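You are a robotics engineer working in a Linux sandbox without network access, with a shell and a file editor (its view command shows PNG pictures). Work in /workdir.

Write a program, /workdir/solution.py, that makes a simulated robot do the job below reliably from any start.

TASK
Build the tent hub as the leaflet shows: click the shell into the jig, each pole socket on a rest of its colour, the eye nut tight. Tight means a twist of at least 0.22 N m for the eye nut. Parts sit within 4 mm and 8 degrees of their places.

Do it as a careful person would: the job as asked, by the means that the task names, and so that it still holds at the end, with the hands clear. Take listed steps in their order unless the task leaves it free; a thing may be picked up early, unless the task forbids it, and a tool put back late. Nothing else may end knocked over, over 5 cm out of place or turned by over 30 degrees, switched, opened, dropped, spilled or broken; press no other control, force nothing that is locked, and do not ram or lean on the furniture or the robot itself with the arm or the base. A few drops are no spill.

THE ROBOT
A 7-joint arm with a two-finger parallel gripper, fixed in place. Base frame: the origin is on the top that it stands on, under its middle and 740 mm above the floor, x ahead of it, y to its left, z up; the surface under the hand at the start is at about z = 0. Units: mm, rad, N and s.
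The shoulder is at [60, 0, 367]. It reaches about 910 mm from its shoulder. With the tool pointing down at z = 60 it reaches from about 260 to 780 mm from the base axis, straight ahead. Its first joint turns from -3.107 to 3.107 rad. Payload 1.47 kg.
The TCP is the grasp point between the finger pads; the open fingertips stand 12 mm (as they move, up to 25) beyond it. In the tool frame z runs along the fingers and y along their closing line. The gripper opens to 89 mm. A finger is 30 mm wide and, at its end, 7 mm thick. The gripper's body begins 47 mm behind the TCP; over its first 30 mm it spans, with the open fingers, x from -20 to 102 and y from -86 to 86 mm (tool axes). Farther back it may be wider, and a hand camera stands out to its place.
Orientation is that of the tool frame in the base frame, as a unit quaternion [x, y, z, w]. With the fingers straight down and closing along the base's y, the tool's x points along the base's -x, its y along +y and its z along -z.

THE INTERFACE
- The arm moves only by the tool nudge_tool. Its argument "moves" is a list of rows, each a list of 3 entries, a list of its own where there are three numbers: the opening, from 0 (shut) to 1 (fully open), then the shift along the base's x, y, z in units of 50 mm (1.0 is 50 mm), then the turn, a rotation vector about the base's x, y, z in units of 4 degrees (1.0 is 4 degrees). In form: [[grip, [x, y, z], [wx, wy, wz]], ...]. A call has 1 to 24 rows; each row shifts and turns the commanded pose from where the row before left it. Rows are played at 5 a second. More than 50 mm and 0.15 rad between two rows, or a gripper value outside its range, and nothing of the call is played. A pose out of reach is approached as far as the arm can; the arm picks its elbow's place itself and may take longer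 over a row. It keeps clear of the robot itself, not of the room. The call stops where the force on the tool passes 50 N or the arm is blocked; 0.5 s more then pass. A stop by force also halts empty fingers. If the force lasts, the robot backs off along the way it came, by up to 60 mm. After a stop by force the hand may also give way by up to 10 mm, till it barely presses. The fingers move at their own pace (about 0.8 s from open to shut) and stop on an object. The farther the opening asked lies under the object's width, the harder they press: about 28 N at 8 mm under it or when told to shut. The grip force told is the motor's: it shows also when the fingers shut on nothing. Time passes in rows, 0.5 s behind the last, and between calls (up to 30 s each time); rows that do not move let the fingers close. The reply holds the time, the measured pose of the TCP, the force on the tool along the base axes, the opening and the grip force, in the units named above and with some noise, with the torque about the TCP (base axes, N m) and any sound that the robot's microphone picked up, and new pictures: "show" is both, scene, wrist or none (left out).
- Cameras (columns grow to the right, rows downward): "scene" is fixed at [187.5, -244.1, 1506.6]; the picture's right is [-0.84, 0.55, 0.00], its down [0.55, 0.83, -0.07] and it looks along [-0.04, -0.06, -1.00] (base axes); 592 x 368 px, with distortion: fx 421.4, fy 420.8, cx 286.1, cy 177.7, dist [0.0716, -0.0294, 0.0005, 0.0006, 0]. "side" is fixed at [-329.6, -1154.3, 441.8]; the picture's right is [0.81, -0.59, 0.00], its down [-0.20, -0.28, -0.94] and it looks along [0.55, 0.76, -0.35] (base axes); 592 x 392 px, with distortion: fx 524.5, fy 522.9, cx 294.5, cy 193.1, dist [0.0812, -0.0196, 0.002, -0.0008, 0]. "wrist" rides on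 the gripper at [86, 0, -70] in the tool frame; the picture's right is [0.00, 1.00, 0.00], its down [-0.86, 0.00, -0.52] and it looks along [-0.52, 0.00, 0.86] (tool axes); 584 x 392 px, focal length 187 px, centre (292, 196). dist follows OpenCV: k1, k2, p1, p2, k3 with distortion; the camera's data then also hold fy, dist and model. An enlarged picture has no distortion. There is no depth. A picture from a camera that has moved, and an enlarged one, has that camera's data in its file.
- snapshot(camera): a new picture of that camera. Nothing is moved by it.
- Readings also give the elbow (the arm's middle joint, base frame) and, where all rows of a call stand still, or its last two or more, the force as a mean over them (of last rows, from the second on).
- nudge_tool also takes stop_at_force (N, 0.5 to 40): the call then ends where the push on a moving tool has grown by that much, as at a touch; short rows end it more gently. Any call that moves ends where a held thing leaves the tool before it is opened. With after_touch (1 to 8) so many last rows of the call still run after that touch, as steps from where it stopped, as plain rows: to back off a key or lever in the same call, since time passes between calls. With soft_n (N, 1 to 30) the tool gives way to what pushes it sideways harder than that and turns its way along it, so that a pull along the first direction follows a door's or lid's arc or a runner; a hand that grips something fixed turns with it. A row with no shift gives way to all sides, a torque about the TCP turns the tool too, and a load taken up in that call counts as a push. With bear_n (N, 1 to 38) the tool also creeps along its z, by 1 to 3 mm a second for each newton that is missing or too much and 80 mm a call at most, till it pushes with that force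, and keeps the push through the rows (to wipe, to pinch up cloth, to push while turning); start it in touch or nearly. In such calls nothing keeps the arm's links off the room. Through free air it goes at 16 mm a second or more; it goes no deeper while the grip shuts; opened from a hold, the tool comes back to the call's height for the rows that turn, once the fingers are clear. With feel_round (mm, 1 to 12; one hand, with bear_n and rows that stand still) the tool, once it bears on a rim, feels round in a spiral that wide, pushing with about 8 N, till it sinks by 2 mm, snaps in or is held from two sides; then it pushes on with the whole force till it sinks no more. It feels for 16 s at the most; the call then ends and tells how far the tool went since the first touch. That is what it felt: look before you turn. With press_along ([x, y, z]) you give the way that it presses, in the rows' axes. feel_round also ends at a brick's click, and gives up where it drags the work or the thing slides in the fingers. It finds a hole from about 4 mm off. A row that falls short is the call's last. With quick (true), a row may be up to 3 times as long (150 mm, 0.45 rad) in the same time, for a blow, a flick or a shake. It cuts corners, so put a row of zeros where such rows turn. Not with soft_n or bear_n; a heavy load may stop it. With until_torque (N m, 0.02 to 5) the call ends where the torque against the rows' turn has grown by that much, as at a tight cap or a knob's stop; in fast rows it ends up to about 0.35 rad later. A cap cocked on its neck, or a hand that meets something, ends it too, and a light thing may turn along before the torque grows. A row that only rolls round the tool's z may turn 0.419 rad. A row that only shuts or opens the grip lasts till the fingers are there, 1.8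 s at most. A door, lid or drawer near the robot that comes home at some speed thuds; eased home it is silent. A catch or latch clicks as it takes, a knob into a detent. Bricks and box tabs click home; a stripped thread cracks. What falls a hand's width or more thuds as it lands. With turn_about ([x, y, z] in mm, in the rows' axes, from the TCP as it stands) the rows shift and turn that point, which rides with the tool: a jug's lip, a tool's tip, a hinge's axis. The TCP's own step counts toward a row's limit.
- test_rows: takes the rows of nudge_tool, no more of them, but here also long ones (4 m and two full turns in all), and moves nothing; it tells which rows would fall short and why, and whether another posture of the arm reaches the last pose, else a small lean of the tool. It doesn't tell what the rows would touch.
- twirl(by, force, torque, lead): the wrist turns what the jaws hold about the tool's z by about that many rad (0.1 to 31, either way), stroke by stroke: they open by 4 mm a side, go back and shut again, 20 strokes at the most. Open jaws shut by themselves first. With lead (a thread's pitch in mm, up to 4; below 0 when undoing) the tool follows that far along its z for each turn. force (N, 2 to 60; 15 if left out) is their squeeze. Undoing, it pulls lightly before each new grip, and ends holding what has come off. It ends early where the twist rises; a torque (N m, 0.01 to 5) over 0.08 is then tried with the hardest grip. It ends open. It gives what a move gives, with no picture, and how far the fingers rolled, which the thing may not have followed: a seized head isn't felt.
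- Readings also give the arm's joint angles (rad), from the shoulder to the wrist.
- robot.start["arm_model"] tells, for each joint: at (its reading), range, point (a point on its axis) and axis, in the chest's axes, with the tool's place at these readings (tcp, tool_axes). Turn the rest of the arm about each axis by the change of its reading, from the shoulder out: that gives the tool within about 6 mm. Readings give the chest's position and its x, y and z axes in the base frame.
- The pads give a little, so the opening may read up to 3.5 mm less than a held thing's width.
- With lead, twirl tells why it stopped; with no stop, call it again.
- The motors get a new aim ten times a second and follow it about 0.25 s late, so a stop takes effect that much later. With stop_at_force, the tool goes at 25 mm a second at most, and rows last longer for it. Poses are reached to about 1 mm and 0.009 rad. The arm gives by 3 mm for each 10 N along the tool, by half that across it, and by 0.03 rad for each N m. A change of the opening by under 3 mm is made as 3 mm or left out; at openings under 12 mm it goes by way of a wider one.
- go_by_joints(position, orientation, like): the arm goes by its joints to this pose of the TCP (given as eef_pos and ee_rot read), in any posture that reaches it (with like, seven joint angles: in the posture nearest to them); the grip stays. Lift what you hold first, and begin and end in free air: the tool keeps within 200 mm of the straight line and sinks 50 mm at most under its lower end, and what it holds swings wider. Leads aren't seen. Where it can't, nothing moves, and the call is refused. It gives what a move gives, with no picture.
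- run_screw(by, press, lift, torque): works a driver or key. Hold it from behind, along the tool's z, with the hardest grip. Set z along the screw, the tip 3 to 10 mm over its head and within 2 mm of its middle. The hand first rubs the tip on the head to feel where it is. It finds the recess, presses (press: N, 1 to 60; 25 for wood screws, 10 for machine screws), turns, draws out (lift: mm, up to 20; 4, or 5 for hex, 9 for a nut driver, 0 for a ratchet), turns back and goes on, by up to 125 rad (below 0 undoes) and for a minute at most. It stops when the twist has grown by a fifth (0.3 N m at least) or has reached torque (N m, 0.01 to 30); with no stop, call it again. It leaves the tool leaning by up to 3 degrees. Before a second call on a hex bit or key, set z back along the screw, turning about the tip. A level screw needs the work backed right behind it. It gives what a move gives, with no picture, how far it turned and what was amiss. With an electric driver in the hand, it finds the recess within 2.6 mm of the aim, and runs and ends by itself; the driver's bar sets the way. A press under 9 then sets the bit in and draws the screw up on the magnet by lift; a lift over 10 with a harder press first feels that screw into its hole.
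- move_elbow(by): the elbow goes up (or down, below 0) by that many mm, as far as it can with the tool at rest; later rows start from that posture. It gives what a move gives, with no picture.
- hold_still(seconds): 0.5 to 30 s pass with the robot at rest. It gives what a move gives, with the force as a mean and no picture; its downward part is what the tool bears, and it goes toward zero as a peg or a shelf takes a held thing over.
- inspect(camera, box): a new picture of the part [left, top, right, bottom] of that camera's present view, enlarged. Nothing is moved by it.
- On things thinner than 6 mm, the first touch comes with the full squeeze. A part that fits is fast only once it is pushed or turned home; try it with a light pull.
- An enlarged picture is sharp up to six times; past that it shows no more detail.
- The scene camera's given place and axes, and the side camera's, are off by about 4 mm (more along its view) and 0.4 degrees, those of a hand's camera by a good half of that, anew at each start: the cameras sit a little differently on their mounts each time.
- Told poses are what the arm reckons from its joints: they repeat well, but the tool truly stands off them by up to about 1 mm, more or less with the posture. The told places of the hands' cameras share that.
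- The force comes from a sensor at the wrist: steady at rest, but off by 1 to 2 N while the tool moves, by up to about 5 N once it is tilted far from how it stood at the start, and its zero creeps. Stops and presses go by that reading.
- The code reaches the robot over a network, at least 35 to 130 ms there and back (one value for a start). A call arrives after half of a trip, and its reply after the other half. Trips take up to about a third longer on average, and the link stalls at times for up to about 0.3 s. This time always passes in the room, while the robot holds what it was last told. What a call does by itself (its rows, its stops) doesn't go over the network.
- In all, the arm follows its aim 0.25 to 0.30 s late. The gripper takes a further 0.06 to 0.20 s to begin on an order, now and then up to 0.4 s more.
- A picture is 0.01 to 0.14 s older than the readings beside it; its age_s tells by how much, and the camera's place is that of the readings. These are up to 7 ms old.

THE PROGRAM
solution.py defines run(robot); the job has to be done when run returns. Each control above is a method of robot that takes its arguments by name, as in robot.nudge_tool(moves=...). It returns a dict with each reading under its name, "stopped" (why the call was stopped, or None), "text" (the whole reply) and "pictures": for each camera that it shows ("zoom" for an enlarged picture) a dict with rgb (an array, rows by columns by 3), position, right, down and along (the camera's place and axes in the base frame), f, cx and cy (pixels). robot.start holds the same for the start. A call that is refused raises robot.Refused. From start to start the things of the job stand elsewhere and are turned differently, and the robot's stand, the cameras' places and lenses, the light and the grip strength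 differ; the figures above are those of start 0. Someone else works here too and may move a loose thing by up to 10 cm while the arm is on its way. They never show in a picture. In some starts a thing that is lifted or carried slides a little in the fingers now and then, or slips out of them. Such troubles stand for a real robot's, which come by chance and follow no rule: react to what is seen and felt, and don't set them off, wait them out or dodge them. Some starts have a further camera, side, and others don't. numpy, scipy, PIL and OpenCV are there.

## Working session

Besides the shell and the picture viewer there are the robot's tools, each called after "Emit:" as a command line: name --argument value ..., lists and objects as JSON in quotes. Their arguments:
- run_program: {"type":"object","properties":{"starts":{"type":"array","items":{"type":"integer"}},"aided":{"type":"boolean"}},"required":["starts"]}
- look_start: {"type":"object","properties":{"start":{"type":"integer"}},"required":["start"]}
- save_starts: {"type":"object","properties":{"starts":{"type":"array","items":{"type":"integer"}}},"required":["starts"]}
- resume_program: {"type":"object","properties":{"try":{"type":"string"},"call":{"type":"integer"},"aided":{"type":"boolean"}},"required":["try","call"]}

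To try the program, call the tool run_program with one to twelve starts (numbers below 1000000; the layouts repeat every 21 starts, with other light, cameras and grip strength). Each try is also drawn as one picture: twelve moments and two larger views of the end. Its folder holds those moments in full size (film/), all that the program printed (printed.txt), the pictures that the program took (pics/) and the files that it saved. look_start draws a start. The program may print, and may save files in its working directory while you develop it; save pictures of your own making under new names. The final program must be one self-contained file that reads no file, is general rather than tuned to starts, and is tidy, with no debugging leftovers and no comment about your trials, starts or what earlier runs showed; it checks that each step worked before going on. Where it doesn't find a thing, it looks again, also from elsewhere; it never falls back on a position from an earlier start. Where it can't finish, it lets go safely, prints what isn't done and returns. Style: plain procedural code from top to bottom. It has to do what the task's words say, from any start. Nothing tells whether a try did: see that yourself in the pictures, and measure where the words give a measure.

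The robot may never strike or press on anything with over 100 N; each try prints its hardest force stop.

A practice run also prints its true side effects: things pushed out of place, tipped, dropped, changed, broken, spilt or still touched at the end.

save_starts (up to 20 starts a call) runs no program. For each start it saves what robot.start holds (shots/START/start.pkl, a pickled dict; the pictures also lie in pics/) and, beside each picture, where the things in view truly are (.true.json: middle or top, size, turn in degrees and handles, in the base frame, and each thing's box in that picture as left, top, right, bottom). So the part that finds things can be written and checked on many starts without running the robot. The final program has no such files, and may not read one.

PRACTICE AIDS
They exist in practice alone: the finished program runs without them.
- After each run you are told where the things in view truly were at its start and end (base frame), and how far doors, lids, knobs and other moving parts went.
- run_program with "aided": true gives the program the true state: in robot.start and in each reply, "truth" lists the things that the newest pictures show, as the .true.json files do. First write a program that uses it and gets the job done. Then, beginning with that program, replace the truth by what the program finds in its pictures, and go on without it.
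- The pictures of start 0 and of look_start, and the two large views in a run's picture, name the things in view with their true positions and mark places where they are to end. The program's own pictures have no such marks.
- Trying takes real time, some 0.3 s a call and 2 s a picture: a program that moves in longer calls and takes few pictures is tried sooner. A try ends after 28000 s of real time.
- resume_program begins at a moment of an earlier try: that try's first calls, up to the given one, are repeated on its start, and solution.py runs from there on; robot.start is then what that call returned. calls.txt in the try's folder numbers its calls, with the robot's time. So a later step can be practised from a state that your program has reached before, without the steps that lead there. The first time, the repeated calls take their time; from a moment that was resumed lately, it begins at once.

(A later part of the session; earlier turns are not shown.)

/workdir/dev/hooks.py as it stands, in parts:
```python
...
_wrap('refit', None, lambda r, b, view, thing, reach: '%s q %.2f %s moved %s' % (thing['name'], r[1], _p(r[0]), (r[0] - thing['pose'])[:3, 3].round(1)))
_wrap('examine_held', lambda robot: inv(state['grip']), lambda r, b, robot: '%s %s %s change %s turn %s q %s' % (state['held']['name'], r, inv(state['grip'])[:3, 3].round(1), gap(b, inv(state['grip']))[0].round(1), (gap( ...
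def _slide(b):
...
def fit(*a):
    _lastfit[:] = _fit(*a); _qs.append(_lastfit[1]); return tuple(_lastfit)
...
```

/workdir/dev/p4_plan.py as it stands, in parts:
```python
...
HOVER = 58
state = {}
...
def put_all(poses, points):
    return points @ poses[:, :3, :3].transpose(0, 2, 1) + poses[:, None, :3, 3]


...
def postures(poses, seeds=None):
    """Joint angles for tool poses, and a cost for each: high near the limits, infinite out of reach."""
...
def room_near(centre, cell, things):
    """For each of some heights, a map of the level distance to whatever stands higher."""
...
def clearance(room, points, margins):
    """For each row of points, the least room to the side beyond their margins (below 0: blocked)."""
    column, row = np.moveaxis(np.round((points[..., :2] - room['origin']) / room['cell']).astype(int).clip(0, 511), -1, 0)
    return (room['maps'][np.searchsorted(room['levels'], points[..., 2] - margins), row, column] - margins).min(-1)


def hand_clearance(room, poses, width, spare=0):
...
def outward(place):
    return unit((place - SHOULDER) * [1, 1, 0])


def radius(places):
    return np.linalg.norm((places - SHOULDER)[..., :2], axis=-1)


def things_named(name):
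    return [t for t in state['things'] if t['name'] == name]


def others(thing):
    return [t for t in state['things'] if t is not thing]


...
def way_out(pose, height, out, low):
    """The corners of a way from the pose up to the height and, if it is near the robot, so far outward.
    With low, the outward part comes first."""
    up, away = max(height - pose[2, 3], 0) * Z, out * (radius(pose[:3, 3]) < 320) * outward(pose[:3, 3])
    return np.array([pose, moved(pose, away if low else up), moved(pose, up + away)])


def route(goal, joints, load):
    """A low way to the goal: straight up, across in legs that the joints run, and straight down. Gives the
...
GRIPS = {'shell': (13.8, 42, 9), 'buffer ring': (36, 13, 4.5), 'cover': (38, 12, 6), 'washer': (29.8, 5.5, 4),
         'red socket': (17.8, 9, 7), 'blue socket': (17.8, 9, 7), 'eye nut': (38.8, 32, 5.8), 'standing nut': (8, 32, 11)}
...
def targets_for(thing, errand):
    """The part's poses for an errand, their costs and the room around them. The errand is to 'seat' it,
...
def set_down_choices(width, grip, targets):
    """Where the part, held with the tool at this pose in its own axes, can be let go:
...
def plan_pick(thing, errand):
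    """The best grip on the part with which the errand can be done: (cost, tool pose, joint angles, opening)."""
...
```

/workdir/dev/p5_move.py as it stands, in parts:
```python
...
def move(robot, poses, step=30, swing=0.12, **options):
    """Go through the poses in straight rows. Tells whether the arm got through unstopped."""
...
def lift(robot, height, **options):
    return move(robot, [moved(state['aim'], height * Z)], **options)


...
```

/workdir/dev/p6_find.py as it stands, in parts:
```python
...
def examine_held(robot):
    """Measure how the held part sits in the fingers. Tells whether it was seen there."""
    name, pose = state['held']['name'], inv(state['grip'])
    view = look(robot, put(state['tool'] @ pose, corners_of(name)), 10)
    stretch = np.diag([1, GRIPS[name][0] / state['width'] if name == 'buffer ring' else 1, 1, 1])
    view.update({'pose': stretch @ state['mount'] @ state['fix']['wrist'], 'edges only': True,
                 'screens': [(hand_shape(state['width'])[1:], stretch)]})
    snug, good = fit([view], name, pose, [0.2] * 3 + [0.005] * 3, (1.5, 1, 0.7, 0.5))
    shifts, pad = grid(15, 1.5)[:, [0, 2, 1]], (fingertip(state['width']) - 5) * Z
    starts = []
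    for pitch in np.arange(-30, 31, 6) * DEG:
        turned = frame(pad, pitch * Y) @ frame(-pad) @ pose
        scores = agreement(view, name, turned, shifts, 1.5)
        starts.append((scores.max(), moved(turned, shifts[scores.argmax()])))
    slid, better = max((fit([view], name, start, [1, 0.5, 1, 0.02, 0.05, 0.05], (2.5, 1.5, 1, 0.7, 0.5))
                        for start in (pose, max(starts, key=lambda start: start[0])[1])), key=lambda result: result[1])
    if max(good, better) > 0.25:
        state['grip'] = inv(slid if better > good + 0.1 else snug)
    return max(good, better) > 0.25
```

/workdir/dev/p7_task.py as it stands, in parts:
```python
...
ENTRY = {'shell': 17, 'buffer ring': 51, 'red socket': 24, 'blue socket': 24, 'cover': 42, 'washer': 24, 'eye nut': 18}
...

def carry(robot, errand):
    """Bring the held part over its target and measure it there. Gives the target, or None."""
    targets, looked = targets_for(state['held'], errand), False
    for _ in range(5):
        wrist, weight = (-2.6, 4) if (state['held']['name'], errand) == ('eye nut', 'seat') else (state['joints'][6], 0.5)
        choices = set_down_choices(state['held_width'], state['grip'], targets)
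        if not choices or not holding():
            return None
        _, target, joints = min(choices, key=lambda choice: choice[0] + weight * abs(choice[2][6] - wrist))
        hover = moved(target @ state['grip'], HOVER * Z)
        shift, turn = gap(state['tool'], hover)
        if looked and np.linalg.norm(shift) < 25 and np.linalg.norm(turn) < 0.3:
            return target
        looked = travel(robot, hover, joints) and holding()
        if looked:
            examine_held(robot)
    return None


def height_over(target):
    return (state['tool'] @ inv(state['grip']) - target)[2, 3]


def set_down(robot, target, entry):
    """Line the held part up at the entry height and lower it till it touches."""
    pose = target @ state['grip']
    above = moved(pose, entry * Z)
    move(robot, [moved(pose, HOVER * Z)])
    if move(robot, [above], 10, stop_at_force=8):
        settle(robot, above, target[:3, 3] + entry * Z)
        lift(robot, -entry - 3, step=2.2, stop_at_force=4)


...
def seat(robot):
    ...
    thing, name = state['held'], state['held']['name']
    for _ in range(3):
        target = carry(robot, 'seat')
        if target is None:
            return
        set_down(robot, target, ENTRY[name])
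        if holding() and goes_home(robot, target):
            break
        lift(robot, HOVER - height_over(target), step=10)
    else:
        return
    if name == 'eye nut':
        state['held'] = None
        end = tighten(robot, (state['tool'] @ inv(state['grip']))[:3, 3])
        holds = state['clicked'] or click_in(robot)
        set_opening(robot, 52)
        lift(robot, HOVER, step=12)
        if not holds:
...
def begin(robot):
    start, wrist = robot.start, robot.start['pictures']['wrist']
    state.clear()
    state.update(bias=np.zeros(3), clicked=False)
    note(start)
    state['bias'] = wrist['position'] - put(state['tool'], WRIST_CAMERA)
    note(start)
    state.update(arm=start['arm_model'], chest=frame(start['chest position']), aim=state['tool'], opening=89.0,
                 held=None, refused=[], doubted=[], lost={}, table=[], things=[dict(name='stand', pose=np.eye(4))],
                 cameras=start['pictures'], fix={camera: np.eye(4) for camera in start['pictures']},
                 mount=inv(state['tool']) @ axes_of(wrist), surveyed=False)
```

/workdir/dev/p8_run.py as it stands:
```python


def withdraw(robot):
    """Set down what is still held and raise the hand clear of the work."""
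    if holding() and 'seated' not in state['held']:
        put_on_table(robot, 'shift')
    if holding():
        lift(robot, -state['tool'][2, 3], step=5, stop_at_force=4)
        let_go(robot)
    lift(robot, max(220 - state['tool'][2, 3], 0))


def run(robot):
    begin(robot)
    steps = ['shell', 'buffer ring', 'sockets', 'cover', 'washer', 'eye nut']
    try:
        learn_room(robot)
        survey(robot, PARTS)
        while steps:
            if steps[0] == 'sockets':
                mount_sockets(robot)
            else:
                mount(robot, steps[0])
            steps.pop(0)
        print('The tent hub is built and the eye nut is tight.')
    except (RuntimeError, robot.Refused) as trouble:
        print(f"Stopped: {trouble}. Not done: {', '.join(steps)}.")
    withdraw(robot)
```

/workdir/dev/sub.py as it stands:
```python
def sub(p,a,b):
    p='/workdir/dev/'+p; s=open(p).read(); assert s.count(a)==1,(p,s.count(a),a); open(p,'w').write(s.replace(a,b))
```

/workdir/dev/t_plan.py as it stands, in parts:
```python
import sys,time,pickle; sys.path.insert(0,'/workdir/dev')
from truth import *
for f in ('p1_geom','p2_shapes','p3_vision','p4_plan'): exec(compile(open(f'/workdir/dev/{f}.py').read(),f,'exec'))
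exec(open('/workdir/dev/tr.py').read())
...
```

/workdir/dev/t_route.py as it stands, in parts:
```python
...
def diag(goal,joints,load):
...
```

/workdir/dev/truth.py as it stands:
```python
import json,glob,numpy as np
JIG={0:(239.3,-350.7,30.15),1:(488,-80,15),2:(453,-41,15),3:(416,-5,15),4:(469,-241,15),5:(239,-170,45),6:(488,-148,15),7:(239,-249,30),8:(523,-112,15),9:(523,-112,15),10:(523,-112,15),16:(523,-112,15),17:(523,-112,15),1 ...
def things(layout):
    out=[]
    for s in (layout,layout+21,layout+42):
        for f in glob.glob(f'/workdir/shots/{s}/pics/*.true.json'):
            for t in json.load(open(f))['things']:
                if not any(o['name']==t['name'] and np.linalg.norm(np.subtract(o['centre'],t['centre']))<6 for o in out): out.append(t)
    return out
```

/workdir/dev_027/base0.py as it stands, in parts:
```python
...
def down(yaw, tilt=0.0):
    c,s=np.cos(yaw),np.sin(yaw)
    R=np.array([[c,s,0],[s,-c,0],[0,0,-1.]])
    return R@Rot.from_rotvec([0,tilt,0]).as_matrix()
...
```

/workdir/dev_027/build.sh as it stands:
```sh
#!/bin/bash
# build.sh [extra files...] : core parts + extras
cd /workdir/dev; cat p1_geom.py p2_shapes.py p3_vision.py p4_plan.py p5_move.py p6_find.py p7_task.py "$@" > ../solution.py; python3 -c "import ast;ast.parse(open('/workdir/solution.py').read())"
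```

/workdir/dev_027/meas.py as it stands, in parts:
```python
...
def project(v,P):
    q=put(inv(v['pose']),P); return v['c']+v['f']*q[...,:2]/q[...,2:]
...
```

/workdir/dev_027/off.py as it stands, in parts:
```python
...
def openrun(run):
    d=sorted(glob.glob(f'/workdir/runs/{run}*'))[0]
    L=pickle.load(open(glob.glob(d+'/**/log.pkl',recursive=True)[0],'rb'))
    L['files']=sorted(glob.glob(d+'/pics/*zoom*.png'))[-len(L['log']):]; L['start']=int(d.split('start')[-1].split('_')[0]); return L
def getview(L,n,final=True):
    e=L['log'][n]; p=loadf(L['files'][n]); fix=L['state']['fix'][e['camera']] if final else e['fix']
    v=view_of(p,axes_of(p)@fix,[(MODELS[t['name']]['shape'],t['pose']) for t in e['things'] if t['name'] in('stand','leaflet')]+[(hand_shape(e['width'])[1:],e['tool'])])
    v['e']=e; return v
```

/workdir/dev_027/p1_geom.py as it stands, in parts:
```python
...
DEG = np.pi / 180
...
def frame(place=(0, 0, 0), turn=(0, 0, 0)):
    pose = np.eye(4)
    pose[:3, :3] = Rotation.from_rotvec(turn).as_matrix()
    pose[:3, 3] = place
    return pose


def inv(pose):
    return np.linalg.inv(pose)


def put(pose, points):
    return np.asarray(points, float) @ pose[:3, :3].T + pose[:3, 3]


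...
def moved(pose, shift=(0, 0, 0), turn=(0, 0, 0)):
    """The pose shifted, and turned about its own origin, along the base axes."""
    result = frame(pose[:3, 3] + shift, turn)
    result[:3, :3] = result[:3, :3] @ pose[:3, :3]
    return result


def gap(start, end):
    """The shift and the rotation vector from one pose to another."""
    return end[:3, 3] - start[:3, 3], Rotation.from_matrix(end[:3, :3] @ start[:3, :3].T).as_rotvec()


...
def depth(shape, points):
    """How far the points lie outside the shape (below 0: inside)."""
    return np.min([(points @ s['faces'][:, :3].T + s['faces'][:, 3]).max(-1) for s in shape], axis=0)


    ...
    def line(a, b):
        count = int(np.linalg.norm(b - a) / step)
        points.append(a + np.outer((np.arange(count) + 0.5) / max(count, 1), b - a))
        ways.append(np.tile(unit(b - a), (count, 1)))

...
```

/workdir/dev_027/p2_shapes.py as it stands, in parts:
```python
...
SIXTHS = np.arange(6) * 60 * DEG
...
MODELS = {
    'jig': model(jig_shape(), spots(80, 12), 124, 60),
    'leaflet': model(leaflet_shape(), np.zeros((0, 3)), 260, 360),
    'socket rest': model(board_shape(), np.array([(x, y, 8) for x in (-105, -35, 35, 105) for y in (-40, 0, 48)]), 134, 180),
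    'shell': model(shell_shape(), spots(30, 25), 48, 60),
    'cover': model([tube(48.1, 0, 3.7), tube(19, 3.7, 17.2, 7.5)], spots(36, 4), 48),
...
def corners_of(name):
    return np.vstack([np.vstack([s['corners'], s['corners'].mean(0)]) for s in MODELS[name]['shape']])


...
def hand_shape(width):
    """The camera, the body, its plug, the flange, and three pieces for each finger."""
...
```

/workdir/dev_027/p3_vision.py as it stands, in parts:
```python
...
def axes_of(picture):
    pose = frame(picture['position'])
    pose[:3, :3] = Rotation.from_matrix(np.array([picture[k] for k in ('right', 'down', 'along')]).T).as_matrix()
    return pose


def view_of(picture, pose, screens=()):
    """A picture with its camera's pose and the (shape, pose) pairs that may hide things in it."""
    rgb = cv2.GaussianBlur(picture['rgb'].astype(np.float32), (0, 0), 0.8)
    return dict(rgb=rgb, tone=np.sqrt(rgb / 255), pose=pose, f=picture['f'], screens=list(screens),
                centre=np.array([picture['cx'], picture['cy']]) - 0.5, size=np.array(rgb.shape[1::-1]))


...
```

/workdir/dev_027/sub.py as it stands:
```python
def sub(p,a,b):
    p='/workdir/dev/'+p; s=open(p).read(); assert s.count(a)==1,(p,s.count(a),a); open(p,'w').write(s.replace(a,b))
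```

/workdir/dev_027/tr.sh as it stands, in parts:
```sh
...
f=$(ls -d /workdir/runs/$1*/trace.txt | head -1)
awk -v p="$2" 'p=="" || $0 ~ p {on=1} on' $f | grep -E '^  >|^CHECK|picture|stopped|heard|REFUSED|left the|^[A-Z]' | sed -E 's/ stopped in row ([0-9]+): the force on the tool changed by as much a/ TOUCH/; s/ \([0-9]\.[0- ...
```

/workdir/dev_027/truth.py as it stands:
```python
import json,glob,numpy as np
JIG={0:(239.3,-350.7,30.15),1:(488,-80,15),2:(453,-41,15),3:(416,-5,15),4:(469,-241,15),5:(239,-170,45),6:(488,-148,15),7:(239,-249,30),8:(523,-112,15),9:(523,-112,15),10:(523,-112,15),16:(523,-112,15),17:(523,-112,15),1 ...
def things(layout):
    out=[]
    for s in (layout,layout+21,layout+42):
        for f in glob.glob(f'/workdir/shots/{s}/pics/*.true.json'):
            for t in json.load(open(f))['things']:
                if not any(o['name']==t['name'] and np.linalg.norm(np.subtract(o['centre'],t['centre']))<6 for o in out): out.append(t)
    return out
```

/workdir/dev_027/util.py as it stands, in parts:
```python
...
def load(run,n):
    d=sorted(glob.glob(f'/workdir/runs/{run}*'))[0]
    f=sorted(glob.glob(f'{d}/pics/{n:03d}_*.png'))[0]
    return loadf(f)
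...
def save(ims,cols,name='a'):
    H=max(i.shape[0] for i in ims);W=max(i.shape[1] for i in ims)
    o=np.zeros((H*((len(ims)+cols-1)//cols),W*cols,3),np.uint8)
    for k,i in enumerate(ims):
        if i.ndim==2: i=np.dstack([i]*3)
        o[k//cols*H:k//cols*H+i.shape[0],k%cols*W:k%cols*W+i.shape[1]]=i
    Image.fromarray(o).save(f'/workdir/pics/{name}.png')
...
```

```bash
cd /workdir; grep -n "CHECKPOINT" runs/030_start5/trace.txt | awk '{printf "%s %s %s | ", $1,$3,$NF}'; echo; awk '/CHECKPOINT handle red socket/{n++} n>=2 && n<=4' runs/030_start5/trace.txt | sed -E "s/ stopped in row ([0-9]+): the force on the tool changed by as much a/ TOUCH/; s/mean force.*//; s/\{'stop_at_force': //" | grep -v TRUE | cut -c1-150 | head -75
```

```text
60:CHECKPOINT shell 39 | 91:CHECKPOINT buffer 61 | 106:CHECKPOINT buffer 70 | 124:CHECKPOINT buffer 82 | 152:CHECKPOINT red 99 | 182:CHECKPOINT red 119 | 215:CHECKPOINT red 137 | 243:CHECKPOINT red 155 | 266:CHECKPOINT red 170 | 292:CHECKPOINT red 185 | 317:CHECKPOINT red 200 | 342:CHECKPOINT red 215 | 367:CHECKPOINT red 230 | 392:CHECKPOINT red 245 | 417:CHECKPOINT red 260 | 444:CHECKPOINT red 275 | 469:CHECKPOINT red 292 | 495:CHECKPOINT red 307 | 520:CHECKPOINT red 322 | 545:CHECKPOINT red 337 | 570:CHECKPOINT red 354 | 
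CHECKPOINT handle red socket call 119
  > plan_pick red socket seat cost 11.4 [340.4  65.8  40.9] tilt 21.6 yaw 144.4 op 29.8 (1.1s)
120 go_by   t215 [235.7  69.9 102.7] F [0.1, 0.2, 0.1] T -0.01 w 26.0 0.0 [ 0.93 -0.25 -0.62  3.05 -0.47  0.54 -1.48]  
121 go_by   t217 [340.9  66.1  98.2] F [-0.1, -0.1, 0.0] T -0.01 w 26.0 0.1 [ 1.39  0.21 -0.7   3.04  0.7  -0.31 -2.51]  
122 nudge 1  t219 [340.9  66.1  98.3] F [0.1, 0.1, -0.2] T -0.02 w 30.0 0.1   
123 picture 38 wrist zoom 1.8
  > refit red socket q 0.59 [337.   70.2  16.9] tilt 89.9 yaw -33.6 moved [-0.7  0.  -0. ] (0.3s)
  > refit socket rest q 0.31 [373.2 118.4  -0. ] tilt 0.0 yaw 56.5 moved [-1.6  0.6 -0. ] (0.4s)
  > refit blue socket q 0.47 [393.5 120.4  17. ] tilt 89.9 yaw -127.8 moved [-0.9 -0.7 -0. ] (0.0s)
  > refit blue socket q 0.46 [ 416.8 -162.9    8.9] tilt 89.9 yaw 81.0 moved [ 0.2 -1.  -0. ] (0.0s)
  > refit blue socket q 0.59 [530.1  72.5   9. ] tilt 89.9 yaw -125.3 moved [-1.1 -1.2 -0. ] (0.0s)
  > refit blue socket q 0.09 [635.1  42.2   9. ] tilt 89.9 yaw -25.7 moved [ 1.9 -1.6  0. ] (0.0s)
  > plan_pick red socket seat cost 10.6 [339.5  66.   40.7] tilt 21.6 yaw 144.5 op 24.3 (0.8s)
124 nudge 1  t222 [340.2  66.5  98.2] F [0.0, 0.1, -0.1] T -0.02 w 24.1 0.1   
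125 nudge 4 6} t224 [340.2  66.8  60.4] F [0.1, 0.0, 0.0] T -0.01 w 24.1 0.1   
126 nudge 7 5} t226 [340.6  66.7  40. ] F [0.0, 0.0, 0.2] T -0.01 w 24.1 0.1   
127 nudge 1  t227 [340.6  66.8  40. ] F [0.1, 0.1, 0.3] T -0.02 w 17.9 27.5   
128 nudge 4  t228 [339.9  66.3  75.2] F [0.2, -0.2, -0.4] T -0.01 w 17.9 27.6   
  > pick red socket seat True (2.9s)
  > route NONE (2.5s)
129 go_by   t234 [338.5 -99.4  80.7] F [0.1, 0.0, -0.4] T -0.04 w 17.9 27.6 [ 0.58  0.29 -0.61  3.03  0.3  -0.37 -2.19]  
130 go_by   t235 [ 269.8 -316.5   85.6] F [0.4, 0.1, -0.5] T -0.03 w 17.9 27.7 [-0.16  0.37 -0.68  2.78  0.02 -0.2  -2.08]  
131 go_by   t237 [   6.6 -532.2   89.7] F [0.0, -0.1, -0.5] T -0.01 w 17.9 28.2 [-1.19  0.58 -0.43  2.25 -0.09  0.06 -2.12]  
132 picture 39 wrist zoom 2.7
  > examine_held red socket True [12.6 -0.1 20.3] change [-0.  -0.1 -0. ] turn [-0.  0. -0.] q [0.46 0.52 0.37] (0.1s)
133 nudge 1  t238 [   6.8 -531.3   89.8] F [0.1, -0.1, -0.4] T -0.02 w 17.9 27.7   
134 nudge 5 8} t241 [   7.5 -532.1   44. ] F [0.1, 0.1, -0.2] T -0.02 w 17.9 27.9   
135 nudge 7 4} t243 [   7.  -532.2   32.2] F [0.3, 0.0, 0.8] T -0.02 w 17.9 28.3  TOUCH 
  > set_down left 0.2 part [  10.9 -531.1    9.2] tilt 89.8 yaw -139.9 target [  10.9 -530.8    9. ] tilt 90.0 yaw -140.0 (0.0s)
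136 nudge 1  t244 [   7.  -532.1   32. ] F [0.2, 0.0, 0.2] T -0.02 w 26.0 0.0   
137 nudge 5  t245 [   7.2 -531.4   89.9] F [0.2, 0.2, -0.3] T -0.01 w 26.0 0.0   
  > plan_pick red socket seat cost 3.1 [   8.9 -532.8   29.2] tilt 7.0 yaw 40.1 op 29.8 (0.7s)
CHECKPOINT handle red socket call 137
  > plan_pick red socket seat cost 3.1 [   8.9 -532.8   29.2] tilt 7.0 yaw 40.1 op 29.8 (0.7s)
138 go_by   t248 [  10.1 -532.4   86.6] F [0.0, 0.1, 0.1] T 0.0 w 26.0 0.0 [-1.54  0.57 -0.11  2.06 -0.07  0.43 -2.27]  
139 nudge 1  t249 [   9.9 -532.4   86.6] F [-0.1, 0.1, 0.0] T 0.0 w 30.0 0.1   
140 picture 40 wrist zoom 1.9
  > refit red socket q 0.51 [  10.5 -531.1    9.2] tilt 89.8 yaw -139.9 moved [-0.4  0.1 -0. ] (0.3s)
  > plan_pick red socket seat cost 3.1 [   8.5 -532.7   29.2] tilt 7.0 yaw 40.1 op 29.8 (0.8s)
141 nudge 1  t251 [   9.9 -532.5   86.7] F [0.0, 0.1, 0.0] T 0.0 w 30.0 0.1   
142 nudge 4 6} t253 [   9.4 -532.6   49. ] F [0.1, 0.1, 0.0] T -0.01 w 30.0 0.0   
143 nudge 7 5} t255 [   9.4 -532.    28.7] F [0.2, 0.2, 0.0] T -0.01 w 30.0 0.1   
144 nudge 1  t257 [   9.4 -532.    28.6] F [0.2, 0.2, 0.1] T -0.01 w 17.9 28.0   
145 nudge 4  t258 [   9.  -531.9   63.4] F [0.1, -0.2, -0.4] T -0.03 w 17.9 27.7   
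  > pick red socket seat True (2.0s)
  > route NONE (1.8s)
146 go_by   t262 [  10.1 -531.1   87. ] F [0.1, 0.0, -0.4] T 0.0 w 17.9 27.7 [-1.5   0.58 -0.13  2.03 -0.09  0.49 -1.89]  
147 picture 41 wrist zoom 2.4
  > examine_held red socket True [ 4.6 -0.1 19.3] change [-0.  -0.1 -0.1] turn [-0.  -0.1 -0.1] q [0.51 0.54 0.41] (0.1s)
148 nudge 1  t263 [   9.8 -530.7   86.6] F [0.2, 0.0, -0.5] T -0.01 w 17.9 28.6   
149 nudge 5 8} t265 [   9.4 -530.8   39.7] F [0.1, 0.0, -0.4] T 0.0 w 17.9 27.5   
150 nudge 1  t266 [  10.3 -531.5   40.5] F [0.1, 0.0, -0.2] T 0.0 w 17.9 28.1   
151 nudge 1  t267 [   9.3 -530.8   40.6] F [0.3, -0.1, -0.3] T 0.0 w 17.9 28.6   
152 nudge 1  t268 [  10.  -531.7   40.6] F [0.2, -0.1, -0.4] T -0.01 w 17.9 28.0   
153 nudge 7 4} t270 [   9.9 -532.6   28.8] F [0.3, 0.2, 0.4] T -0.02 w 17.9 28.2  TOUCH 
  > set_down left 0.5 part [  11.2 -532.2    9.5] tilt 89.9 yaw -160.0 target [  10.9 -530.8    9. ] tilt 90.0 yaw -160.0 (0.0s)
154 nudge 1  t271 [   9.6 -531.2   28.7] F [0.2, -0.2, 0.3] T -0.01 w 26.0 0.1   
155 nudge 5  t272 [  10.  -531.    86.5] F [0.1, 0.1, 0.1] T -0.01 w 26.0 0.0   
  > plan_pick red socket seat cost 3.9 [   8.8 -533.1   29.5] tilt 7.0 yaw 20.0 op 29.8 (1.3s)
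CHECKPOINT handle red socket call 155
  > plan_pick red socket seat cost 3.9 [   8.8 -533.1   29.5] tilt 7.0 yaw 20.0 op 29.8 (1.3s)
156 go_by   t276 [   9.7 -532.8   86.6] F [0.2, 0.1, -0.1] T -0.02 w 26.0 0.0 [-1.52  0.58 -0.13  2.02 -0.09  0.49 -1.89]  
157 nudge 1  t277 [   9.7 -532.8   86.5] F [0.0, 0.1, 0.0] T -0.02 w 30.0 0.2   
158 picture 42 wrist zoom 1.9
  > refit red socket q 0.52 [  11.7 -530.2    9.5] tilt 89.9 yaw -159.7 moved [0.5 2.  0. ] (0.3s)
  > refit cover q 0.62 [-145.4 -423.     0.1] tilt 0.3 yaw -2.6 moved [-2.4  1.5  0. ] (0.0s)
  > plan_pick red socket seat cost 3.9 [   9.3 -531.1   29.5] tilt 7.0 yaw 20.3 op 29.8 (1.1s)
159 nudge 1  t280 [  10.4 -530.1   87.4] F [0.3, 0.0, 0.0] T 0.0 w 30.0 0.2   
160 nudge 4 6} t282 [   9.9 -530.5   49.7] F [0.2, 0.0, 0.0] T 0.0 w 30.0 0.1   
161 nudge 7 5} t284 [   9.9 -530.5   28.8] F [0.2, 0.2, 0.1] T -0.01 w 30.0 0.1   
162 nudge 1  t285 [   9.8 -530.5   28.8] F [0.1, 0.2, 0.1] T -0.01 w 17.9 28.2   
163 nudge 4  t286 [  10.8 -530.6   63.6] F [0.2, 0.1, -0.1] T 0.0 w 13.7 1.6   
  > pick red socket seat True (2.9s)
164 go_by   t287 [  10.7 -530.6   63.5] F [0.2, 0.2, -0.1] T -0.01 w 0.0 22.5 [-1.52  0.64 -0.12  2.02 -0.09  0.44 -1.88] the held thing left the tool
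165 go_by   t290 [  13.6 -530.   220.1] F [0.1, 0.0, -0.1] T -0.01 w 0.0 22.5 [-1.6   0.33 -0.07  1.94  0.03  0.87 -0.02]  
```

```bash
cd /workdir/dev; cat > t_cp.py <<'E'
import sys,glob,pickle,time; sys.path.insert(0,'/workdir/dev')
for f in ('p1_geom','p2_shapes','p3_vision','p4_plan'): exec(compile(open(f'/workdir/dev/{f}.py').read(),f,'exec'))
np.set_printoptions(precision=2, suppress=True, linewidth=200)
state.update(pickle.load(open(sys.argv[1],'rb'))); name=sys.argv[2]
print('refused',[r[:3,3] for r in state['refused']]); state['refused']=[]
t=[t for t in things_named(name) if 'seated' not in t][0]
cost,pose,j,op=plan_pick(t,'seat'); grip=inv(t['pose'])@pose
ch=set_down_choices(GRIPS[name][0],grip,targets_for(t,'seat'))
state.update(held=t,tool=moved(pose,35*Z),joints=j,width=GRIPS[name][0]); load=put(inv(grip),corners_of(name))
for c,target,jj in ch[:3]:
    goal=moved(target@grip,HOVER*Z); print(c,goal[:3,3],goal[:3,2],goal[:3,0],jj,postures(goal[None],jj), route(goal,jj,load) is not None)
    things=others(t); room, open_room = (room_near((state['tool'][:3, 3] + goal[:3, 3]) / 2, 4, some) for some in (things, [t for t in things if t['name'] != 'stand']))
    for h in (0,40,100,200):
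      for out,low in ((0,0),(70,0),(130,1)):
        w=way_out(goal,goal[2,3]+h,out,low); st=np.linspace(w[:2],w[1:],12)
        print('  ',h,out,low,hand_clearance(room,st[:,1-low],18,-3).min().round(1),hand_clearance(room,w[2:],18,10).round(1),clearance(open_room,put_all(st[:,1-low],load),5).min().round(1),depth(MODELS['stand']['shape'],put_all(st.reshape(-1,4,4),load)).min().round(1),postures(w[1:],jj)[1])
    break
E
python3 t_cp.py ../runs/030_start5/cp137.pkl "red socket"
```

```text
refused [array([ 232.73, -179.74,  380.  ]), array([ 168.53, -151.5 ,  107.39])]
2.64349415043298 [ 169.66 -155.36  103.62] [-0.05  0.19 -0.98] [ 0.97 -0.23 -0.1 ] [-1.21  0.17  0.23  3.02  0.17  0.15 -0.9 ] (array([[-1.29, -0.23,  0.37,  3.05,  0.31,  0.51, -0.99]]), array([1.03])) False
   0 0 0 22.0 [9.] 111.9 1.9 [1.03 1.03]
   0 70 0 22.0 [11.4] 66.6 1.9 [1.03 0.06]
   0 130 1 22.0 [55.6] 60.7 1.9 [0. 0.]
   40 0 0 55.8 [42.8] 278.2 1.9 [0.95 0.95]
   40 70 0 55.8 [114.2] 212.4 1.9 [0.95 0.05]
   40 130 1 22.0 [107.1] 60.7 1.9 [0. 0.]
   100 0 0 55.8 [42.8] 309.4 1.9 [0.71 0.71]
   100 70 0 55.8 [114.2] 245.3 1.9 [0.71 0.  ]
   100 130 1 22.0 [140.2] 60.7 1.9 [0. 0.]
   200 0 0 55.8 [42.8] 409.6 1.9 [0.88 0.88]
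   200 70 0 55.8 [114.2] 345.5 1.9 [0.88 0.  ]
   200 130 1 22.0 [174.9] 60.7 1.9 [0. 0.]
```

```bash
cd /workdir/dev; cat > /tmp/st.py <<'E'
import sys; sys.path.insert(0,'/workdir/dev')
from off import *
for L in range(20):
    jig=frame([*JIG[L][:2],0],JIG[L][2]*DEG*Z)
    d=[depth(MODELS['stand']['shape'],put(jig@frame(turn=a*Z)@frame([69,0,84],91.5*DEG*Y),corners_of('red socket'))).min() for a in SIXTHS]
    print(L,jig[:2,3].round(),'r %.0f'%radius(jig[:3,3]),'min %.0f'%min(d),end=' | ')
ims=[]
for S in (0,5,7,26):
    s=pickle.load(open(f'/workdir/shots/{S}/start.pkl','rb'))
    for cam in ('scene','side'):
        if cam not in s['pictures']: ims.append(np.zeros((400,450,3),np.uint8)); continue
        p=s['pictures'][cam]; v=view_of(p,axes_of(p)); c=project(v,np.array([0,30,90.])); 
        im=p['rgb'].copy(); M=np.array([[3,0,225-3*c[0]],[0,3,200-3*c[1]]]); im=cv2.warpAffine(im,M,(450,400),flags=cv2.INTER_CUBIC)
        for a,b in MODELS['stand']['shape'][0]['lines']:
            q=(project(v,np.array([a,b]))-c)*3+[225,200]; cv2.line(im,tuple(q[0].round().astype(int).tolist()),tuple(q[1].round().astype(int).tolist()),(0,255,0),1)
        ims.append(im)
save(ims,4)
E
python3 /tmp/st.py
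```

```text
0 [ 239. -351.] r 394 min 102 | 1 [488. -80.] r 435 min 235 | 2 [453. -41.] r 395 min 200 | 3 [416.  -5.] r 356 min 163 | 4 [ 469. -241.] r 475 min 216 | 5 [ 239. -170.] r 247 min 1 | 6 [ 488. -148.] r 453 min 235 | 7 [ 239. -249.] r 307 min 52 | 8 [ 523. -112.] r 476 min 270 | 9 [ 523. -112.] r 476 min 270 | 10 [ 523. -112.] r 476 min 270 | 11 [452. -43.] r 394 min 199 | 12 [ 451. -111.] r 406 min 198 | 13 [451. 288.] r 486 min 196 | 14 [452. -43.] r 394 min 199 | 15 [ 286. -251.] r 338 min 54 | 16 [ 523. -112.] r 476 min 270 | 17 [ 523. -112.] r 476 min 270 | 18 [300. 290.] r 376 min 59 | 19 [384. -41.] r 327 min 131 | 
```

View /workdir/pics/a.png

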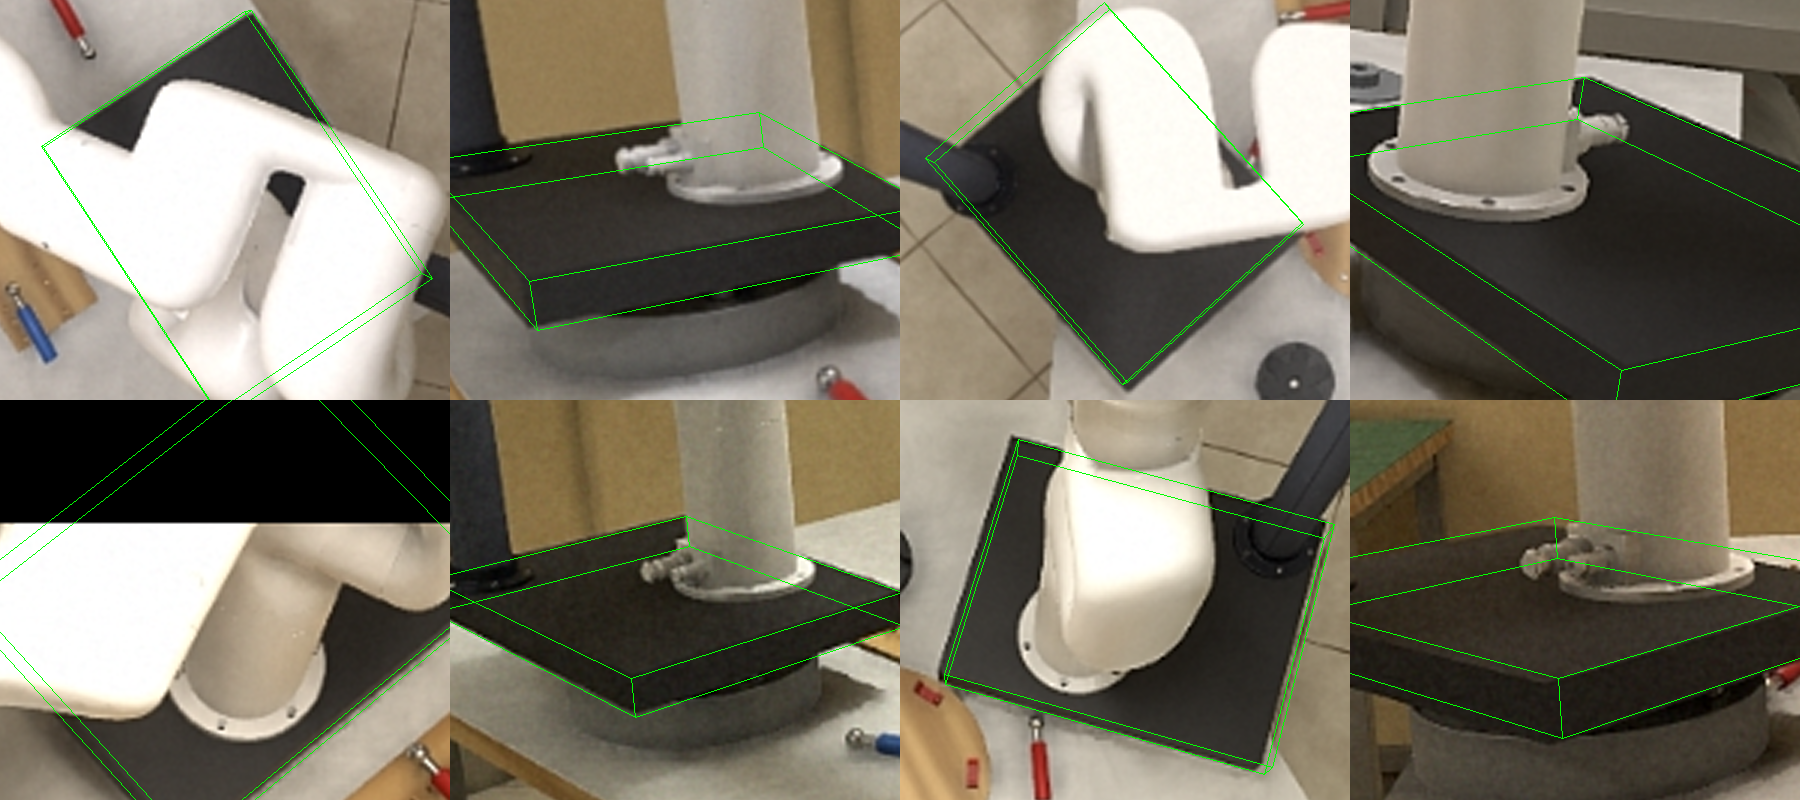

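```bash
cd /workdir/dev; python3 - <<'E'
from sub import sub
sub('p7_task.py','''def carry(robot, errand):''','''def hover_for(target):
    """The tool's pose with the held part over its target, but drawn away from the robot's stand where that is near."""
    part = moved(target, HOVER * Z)
    room = depth(MODELS['stand']['shape'], put(part, corners_of(state['held']['name']))).min()
    return moved(part, max(20 - room, 0) * outward(part[:3, 3])) @ state['grip']


def carry(robot, errand):''')
sub('p7_task.py',"hover = moved(target @ state['grip'], HOVER * Z)\n","hover = hover_for(target)\n")
sub('p7_task.py',"""    pose = target @ state['grip']
    above = moved(pose, entry * Z)
    move(robot, [moved(pose, HOVER * Z)])
""","""    above = moved(target @ state['grip'], entry * Z)
    move(robot, [hover_for(target)])
""")
sub('p7_task.py',"        lift(robot, HOVER - height_over(target), step=10)\n","        move(robot, [moved(state['aim'], max(ENTRY[name] - height_over(target), 0) * Z), hover_for(target)], 10)\n")
E
cat > t_held.py <<'E'
import sys; sys.path.insert(0,'/workdir/dev')
from off import *
def heldview(L,n):
    v=getview(L,n); e=v['e']; name=e['held']
    stretch = np.diag([1, GRIPS[name][0] / e['width'] if name == 'buffer ring' else 1, 1, 1])
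    v.update({'pose': stretch @ L['state']['mount'] @ L['state']['fix']['wrist'], 'edges only': True,'screens': [(hand_shape(e['width'])[1:], stretch)]})
    return v,name,inv(e['grip']),e
if __name__=='__main__':
  for run in sys.argv[1:]:
    L=openrun(run)
    for n,e in enumerate(L['log']):
        if not e['held']: continue
        v,name,pose,e=heldview(L,n); down=-e['tool'][2,:3]
        snug,good=fit([v], name, pose, [0.2] * 3 + [0.005] * 3, (1.5, 1, 0.7, 0.5))
        res=[fit([v], name, moved(pose,d*down), [0.2] * 3 + [0.005] * 3, (1.5, 1, 0.7, 0.5)) for d in np.arange(0,13,1.5)]
        fr=[fit([v], name, p, [1, 0.5, 1, 0.02, 0.05, 0.05], (1, 0.7, 0.5)) for p,_ in res]
        b=max(res,key=lambda r:r[1]); c=max(fr,key=lambda r:r[1])
        if np.linalg.norm((b[0]-pose)[:3,3])>1 or np.linalg.norm((c[0]-pose)[:3,3])>1.2:
            print(run[1:3]+run[9:],n,name[:6],'tilt %.0f'%np.degrees(np.arccos(down[2])),'q',np.array([q for _,q in res]).round(2),'best',(b[0]-pose)[:3,3].round(1),'free %.2f'%c[1],(c[0]-pose)[:3,3].round(1),(gap(pose,c[0])[1]/DEG).round(0))
E
python3 t_held.py 026_start0 026_start3 026_start6 026_start12 027_start0 027_start6 027_start12 030_start0 030_start5 | sed -E 's/ +/ /g; s/0\./\./g'
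```

```text
260 25 shell tilt 14 q [.53 .56 .45 .4 .38 .36 .34 .32 .31] best [-.4 .2 1.4] free .59 [-.4 .4 1. ] [ . -. .]
260 31 red so tilt 2 q [.42 .61 .61 .4 .38 .3 .25 .21 .21] best [.2 .2 1.6] free .65 [.2 .3 1.9] [-. -. -.]
260 56 blue s tilt 30 q [.53 .56 .32 .29 .27 .23 .24 .22 .23] best [.7 .2 1.3] free .68 [1.1 .4 .1] [-. 1. -.]
260 62 washer tilt 0 q [.65 .31 .21 .2 .27 .28 .18 .17 .15] best [-. .2 -. ] free .68 [-.9 .3 .8] [ . -1. .]
260 67 eye nu tilt 60 q [.54 .58 .56 .46 .41 .33 .3 .3 .28] best [-1.3 . .8] free .63 [-1.4 .1 .9] [ 1. -. -.]
263 25 shell tilt 0 q [.49 .54 .4 .38 .35 .31 .28 .27 .26] best [-.1 -.1 1.4] free .58 [-.4 -.2 1.4] [. . .]
263 26 shell tilt 0 q [.49 .48 .37 .35 .3 .27 .26 .25 .26] best [-. . .] free .57 [-.8 -.2 1.3] [ . -. .]
266 75 shell tilt 7 q [.19 .18 .18 .2 .21 .2 .18 .18 .19] best [-.7 -. 6. ] free .21 [-.8 -.1 7.4] [-. 1. -.]
266 81 red so tilt 1 q [.28 .29 .23 .25 .22 .24 .25 .26 .28] best [-.1 . 1.5] free .30 [.4 . .1] [. 1. .]
266 85 red so tilt 23 q [.11 .12 .12 .12 .13 .14 .13 .13 .13] best [2.8 .6 6.9] free .14 [2.8 .6 6.9] [-. . -.]
266 88 blue s tilt 2 q [.21 .21 .21 .18 .18 .18 .17 .18 .18] best [-.1 .1 3. ] free .22 [-.3 .1 3. ] [. . .]
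266 91 blue s tilt 2 q [.35 .33 .28 .24 .3 .31 .37 .35 .32] best [ .4 -. 9. ] free .41 [-.5 -. -.2] [ . -. .]
266 94 blue s tilt 2 q [.28 .25 .27 .3 .28 .2 .17 .16 .16] best [-.1 -. 4.5] free .37 [-.3 .1 -.1] [-. . 1.]
2612 40 shell tilt 0 q [.48 .51 .39 .38 .35 .31 .29 .28 .27] best [-.1 .1 1.4] free .54 [-.4 .1 1.2] [ . . -.]
2612 46 red so tilt 2 q [.35 .32 .27 .23 .22 .22 .22 .25 .3 ] best [-. -.1 -. ] free .36 [-.5 . 1.3] [ . 1. -.]
2612 49 red so tilt 2 q [.24 .25 .24 .23 .23 .24 .26 .26 .27] best [-.4 . 12. ] free .29 [-.4 -.1 .1] [ . -. -1.]
2612 55 blue s tilt 2 q [.18 .19 .18 .22 .21 .25 .27 .28 .29] best [-.3 -. 12. ] free .30 [-.2 -.1 12.2] [-. -1. .]
2612 58 blue s tilt 44 q [. .26 .24 .18 .15 .11 .15 .19 .17] best [1.1 .1 1.1] free .33 [2. .1 2. ] [. 1. 1.]
270 20 shell tilt 13 q [.53 .58 .49 .44 .41 .38 .36 .34 .32] best [-.4 .1 1.4] free .60 [-.2 .3 1.2] [ . . -.]
270 39 red so tilt 0 q [.52 .45 .38 .33 .28 .25 .22 .2 .17] best [-. -.1 -. ] free .59 [-.6 -.3 1.3] [ . -1. -1.]
270 50 blue s tilt 3 q [.59 .56 .41 .38 .33 .29 .25 .24 .22] best [. .1 .1] free .64 [-.7 .2 1.5] [-. -1. -.]
270 51 blue s tilt 3 q [.61 .57 .41 .4 .33 .28 .25 .26 .25] best [. .1 .1] free .65 [-.7 .1 1.3] [-. -1. -.]
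270 55 blue s tilt 44 q [.36 .53 .57 .29 .25 .22 .21 .21 .2 ] best [ 2. -.1 2.1] free .68 [2.3 .1 .9] [-. -. -.]
270 75 washer tilt 0 q [.69 .31 .23 .2 .28 .29 .21 .18 .15] best [-.1 .1 -.1] free .72 [-1. .2 .7] [ . -1. -.]
270 82 eye nu tilt 0 q [.47 .52 .56 .53 .47 .46 .44 .42 .4 ] best [-.1 .1 3. ] free .56 [.1 .2 2.8] [-. 1. -.]
270 83 eye nu tilt 0 q [.46 .52 .56 .52 .47 .45 .43 .41 .39] best [-.1 .1 3. ] free .57 [-1.2 .1 4.6] [-. -2. -.]
270 84 eye nu tilt 0 q [.47 .46 .47 .5 .56 .51 .5 .47 .45] best [-.1 .1 6. ] free .57 [-1. .2 7.2] [-. -1. .]
276 48 eye nu tilt 58 q [.38 .55 .55 .5 .41 .39 .4 .37 .32] best [-1.5 . .6] free .57 [-1.4 .1 .1] [-. -. -.]
276 50 eye nu tilt 0 q [.56 .49 .45 .43 .4 .36 .34 .33 .33] best [-. -. .] free .58 [-1.3 . 1.2] [-. -1. .]
2712 19 shell tilt 0 q [.45 .54 .42 .39 .37 .34 .31 .28 .27] best [-. . 1.5] free .55 [-. .1 1.4] [ . . -.]
2712 21 buffer tilt 42 q [.64 .65 .59 .49 .4 .34 .29 .27 .26] best [-.8 . 1.2] free .71 [.1 .1 .3] [ . -1. .]
2712 58 washer tilt 6 q [.67 .63 .3 .27 .28 .38 .31 .2 .21] best [.1 .1 .1] free .69 [-.6 .1 1.1] [ . -1. .]
2712 61 eye nu tilt 42 q [.39 .56 .34 .3 .27 .27 .29 .22 .2 ] best [.8 . 1. ] free .60 [1.2 . .2] [-. 1. -.]
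2712 63 eye nu tilt 0 q [.56 .55 .48 .47 .42 .4 .38 .36 .35] best [-. -. -.] free .57 [-.9 -. 1.4] [-. -1. 1.]
300 20 shell tilt 14 q [.55 .58 .48 .44 .41 .38 .36 .34 .32] best [-.4 .1 1.4] free .60 [-.3 .2 1. ] [ . -. .]
300 44 blue s tilt 2 q [.56 .6 .44 .36 .32 .29 .25 .23 .25] best [-. .1 1.4] free .64 [-.5 .2 1.4] [-. . -.]
300 59 washer tilt 1 q [.69 .29 .24 .21 .3 .3 .2 .2 .16] best [-.1 .1 -.1] free .72 [-1. .1 .7] [ . -1. .]
300 64 eye nu tilt 42 q [.5 .44 .31 .25 .2 .21 .22 .19 .18] best [.1 .1 .2] free .58 [-.3 .3 1.4] [-. -2. .]
300 66 eye nu tilt 0 q [.48 .55 .53 .47 .45 .44 .41 .4 .38] best [. . 1.5] free .58 [-1.6 .1 4.2] [-. -2. .]
305 48 red so tilt 14 q [.61 .5 .42 .37 .33 .28 .24 .19 .16] best [-.2 -.1 -.1] free .66 [-1. -.2 .9] [ . -1. -.]
```

```bash
cd /workdir/dev; python3 - <<'E'
from sub import sub
sub('p6_find.py',"""    snug, good = fit([view], name, pose, [0.2] * 3 + [0.005] * 3, (1.5, 1, 0.7, 0.5))
""","""    sunk = [fit([view], name, moved(pose, -slide * state['tool'][2, :3]), [0.2] * 3 + [0.005] * 3, (1.5, 1, 0.7, 0.5))
            for slide in np.arange(0, 13, 1.5)]
    snug, good = max(sunk, key=lambda result: result[1] + 0.04 * (result is sunk[0]))
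""")
sub('p6_find.py',"for start in (pose, max(starts,","for start in (snug, max(starts,")
sub('hooks.py',"np.round(_qs[-3:], 2)","np.round([_qs[-11], max(_qs[-11:-2]), *_qs[-2:]], 2)")
E
./build.sh p8_run.py hooks.py
```

```text
(no output)
```

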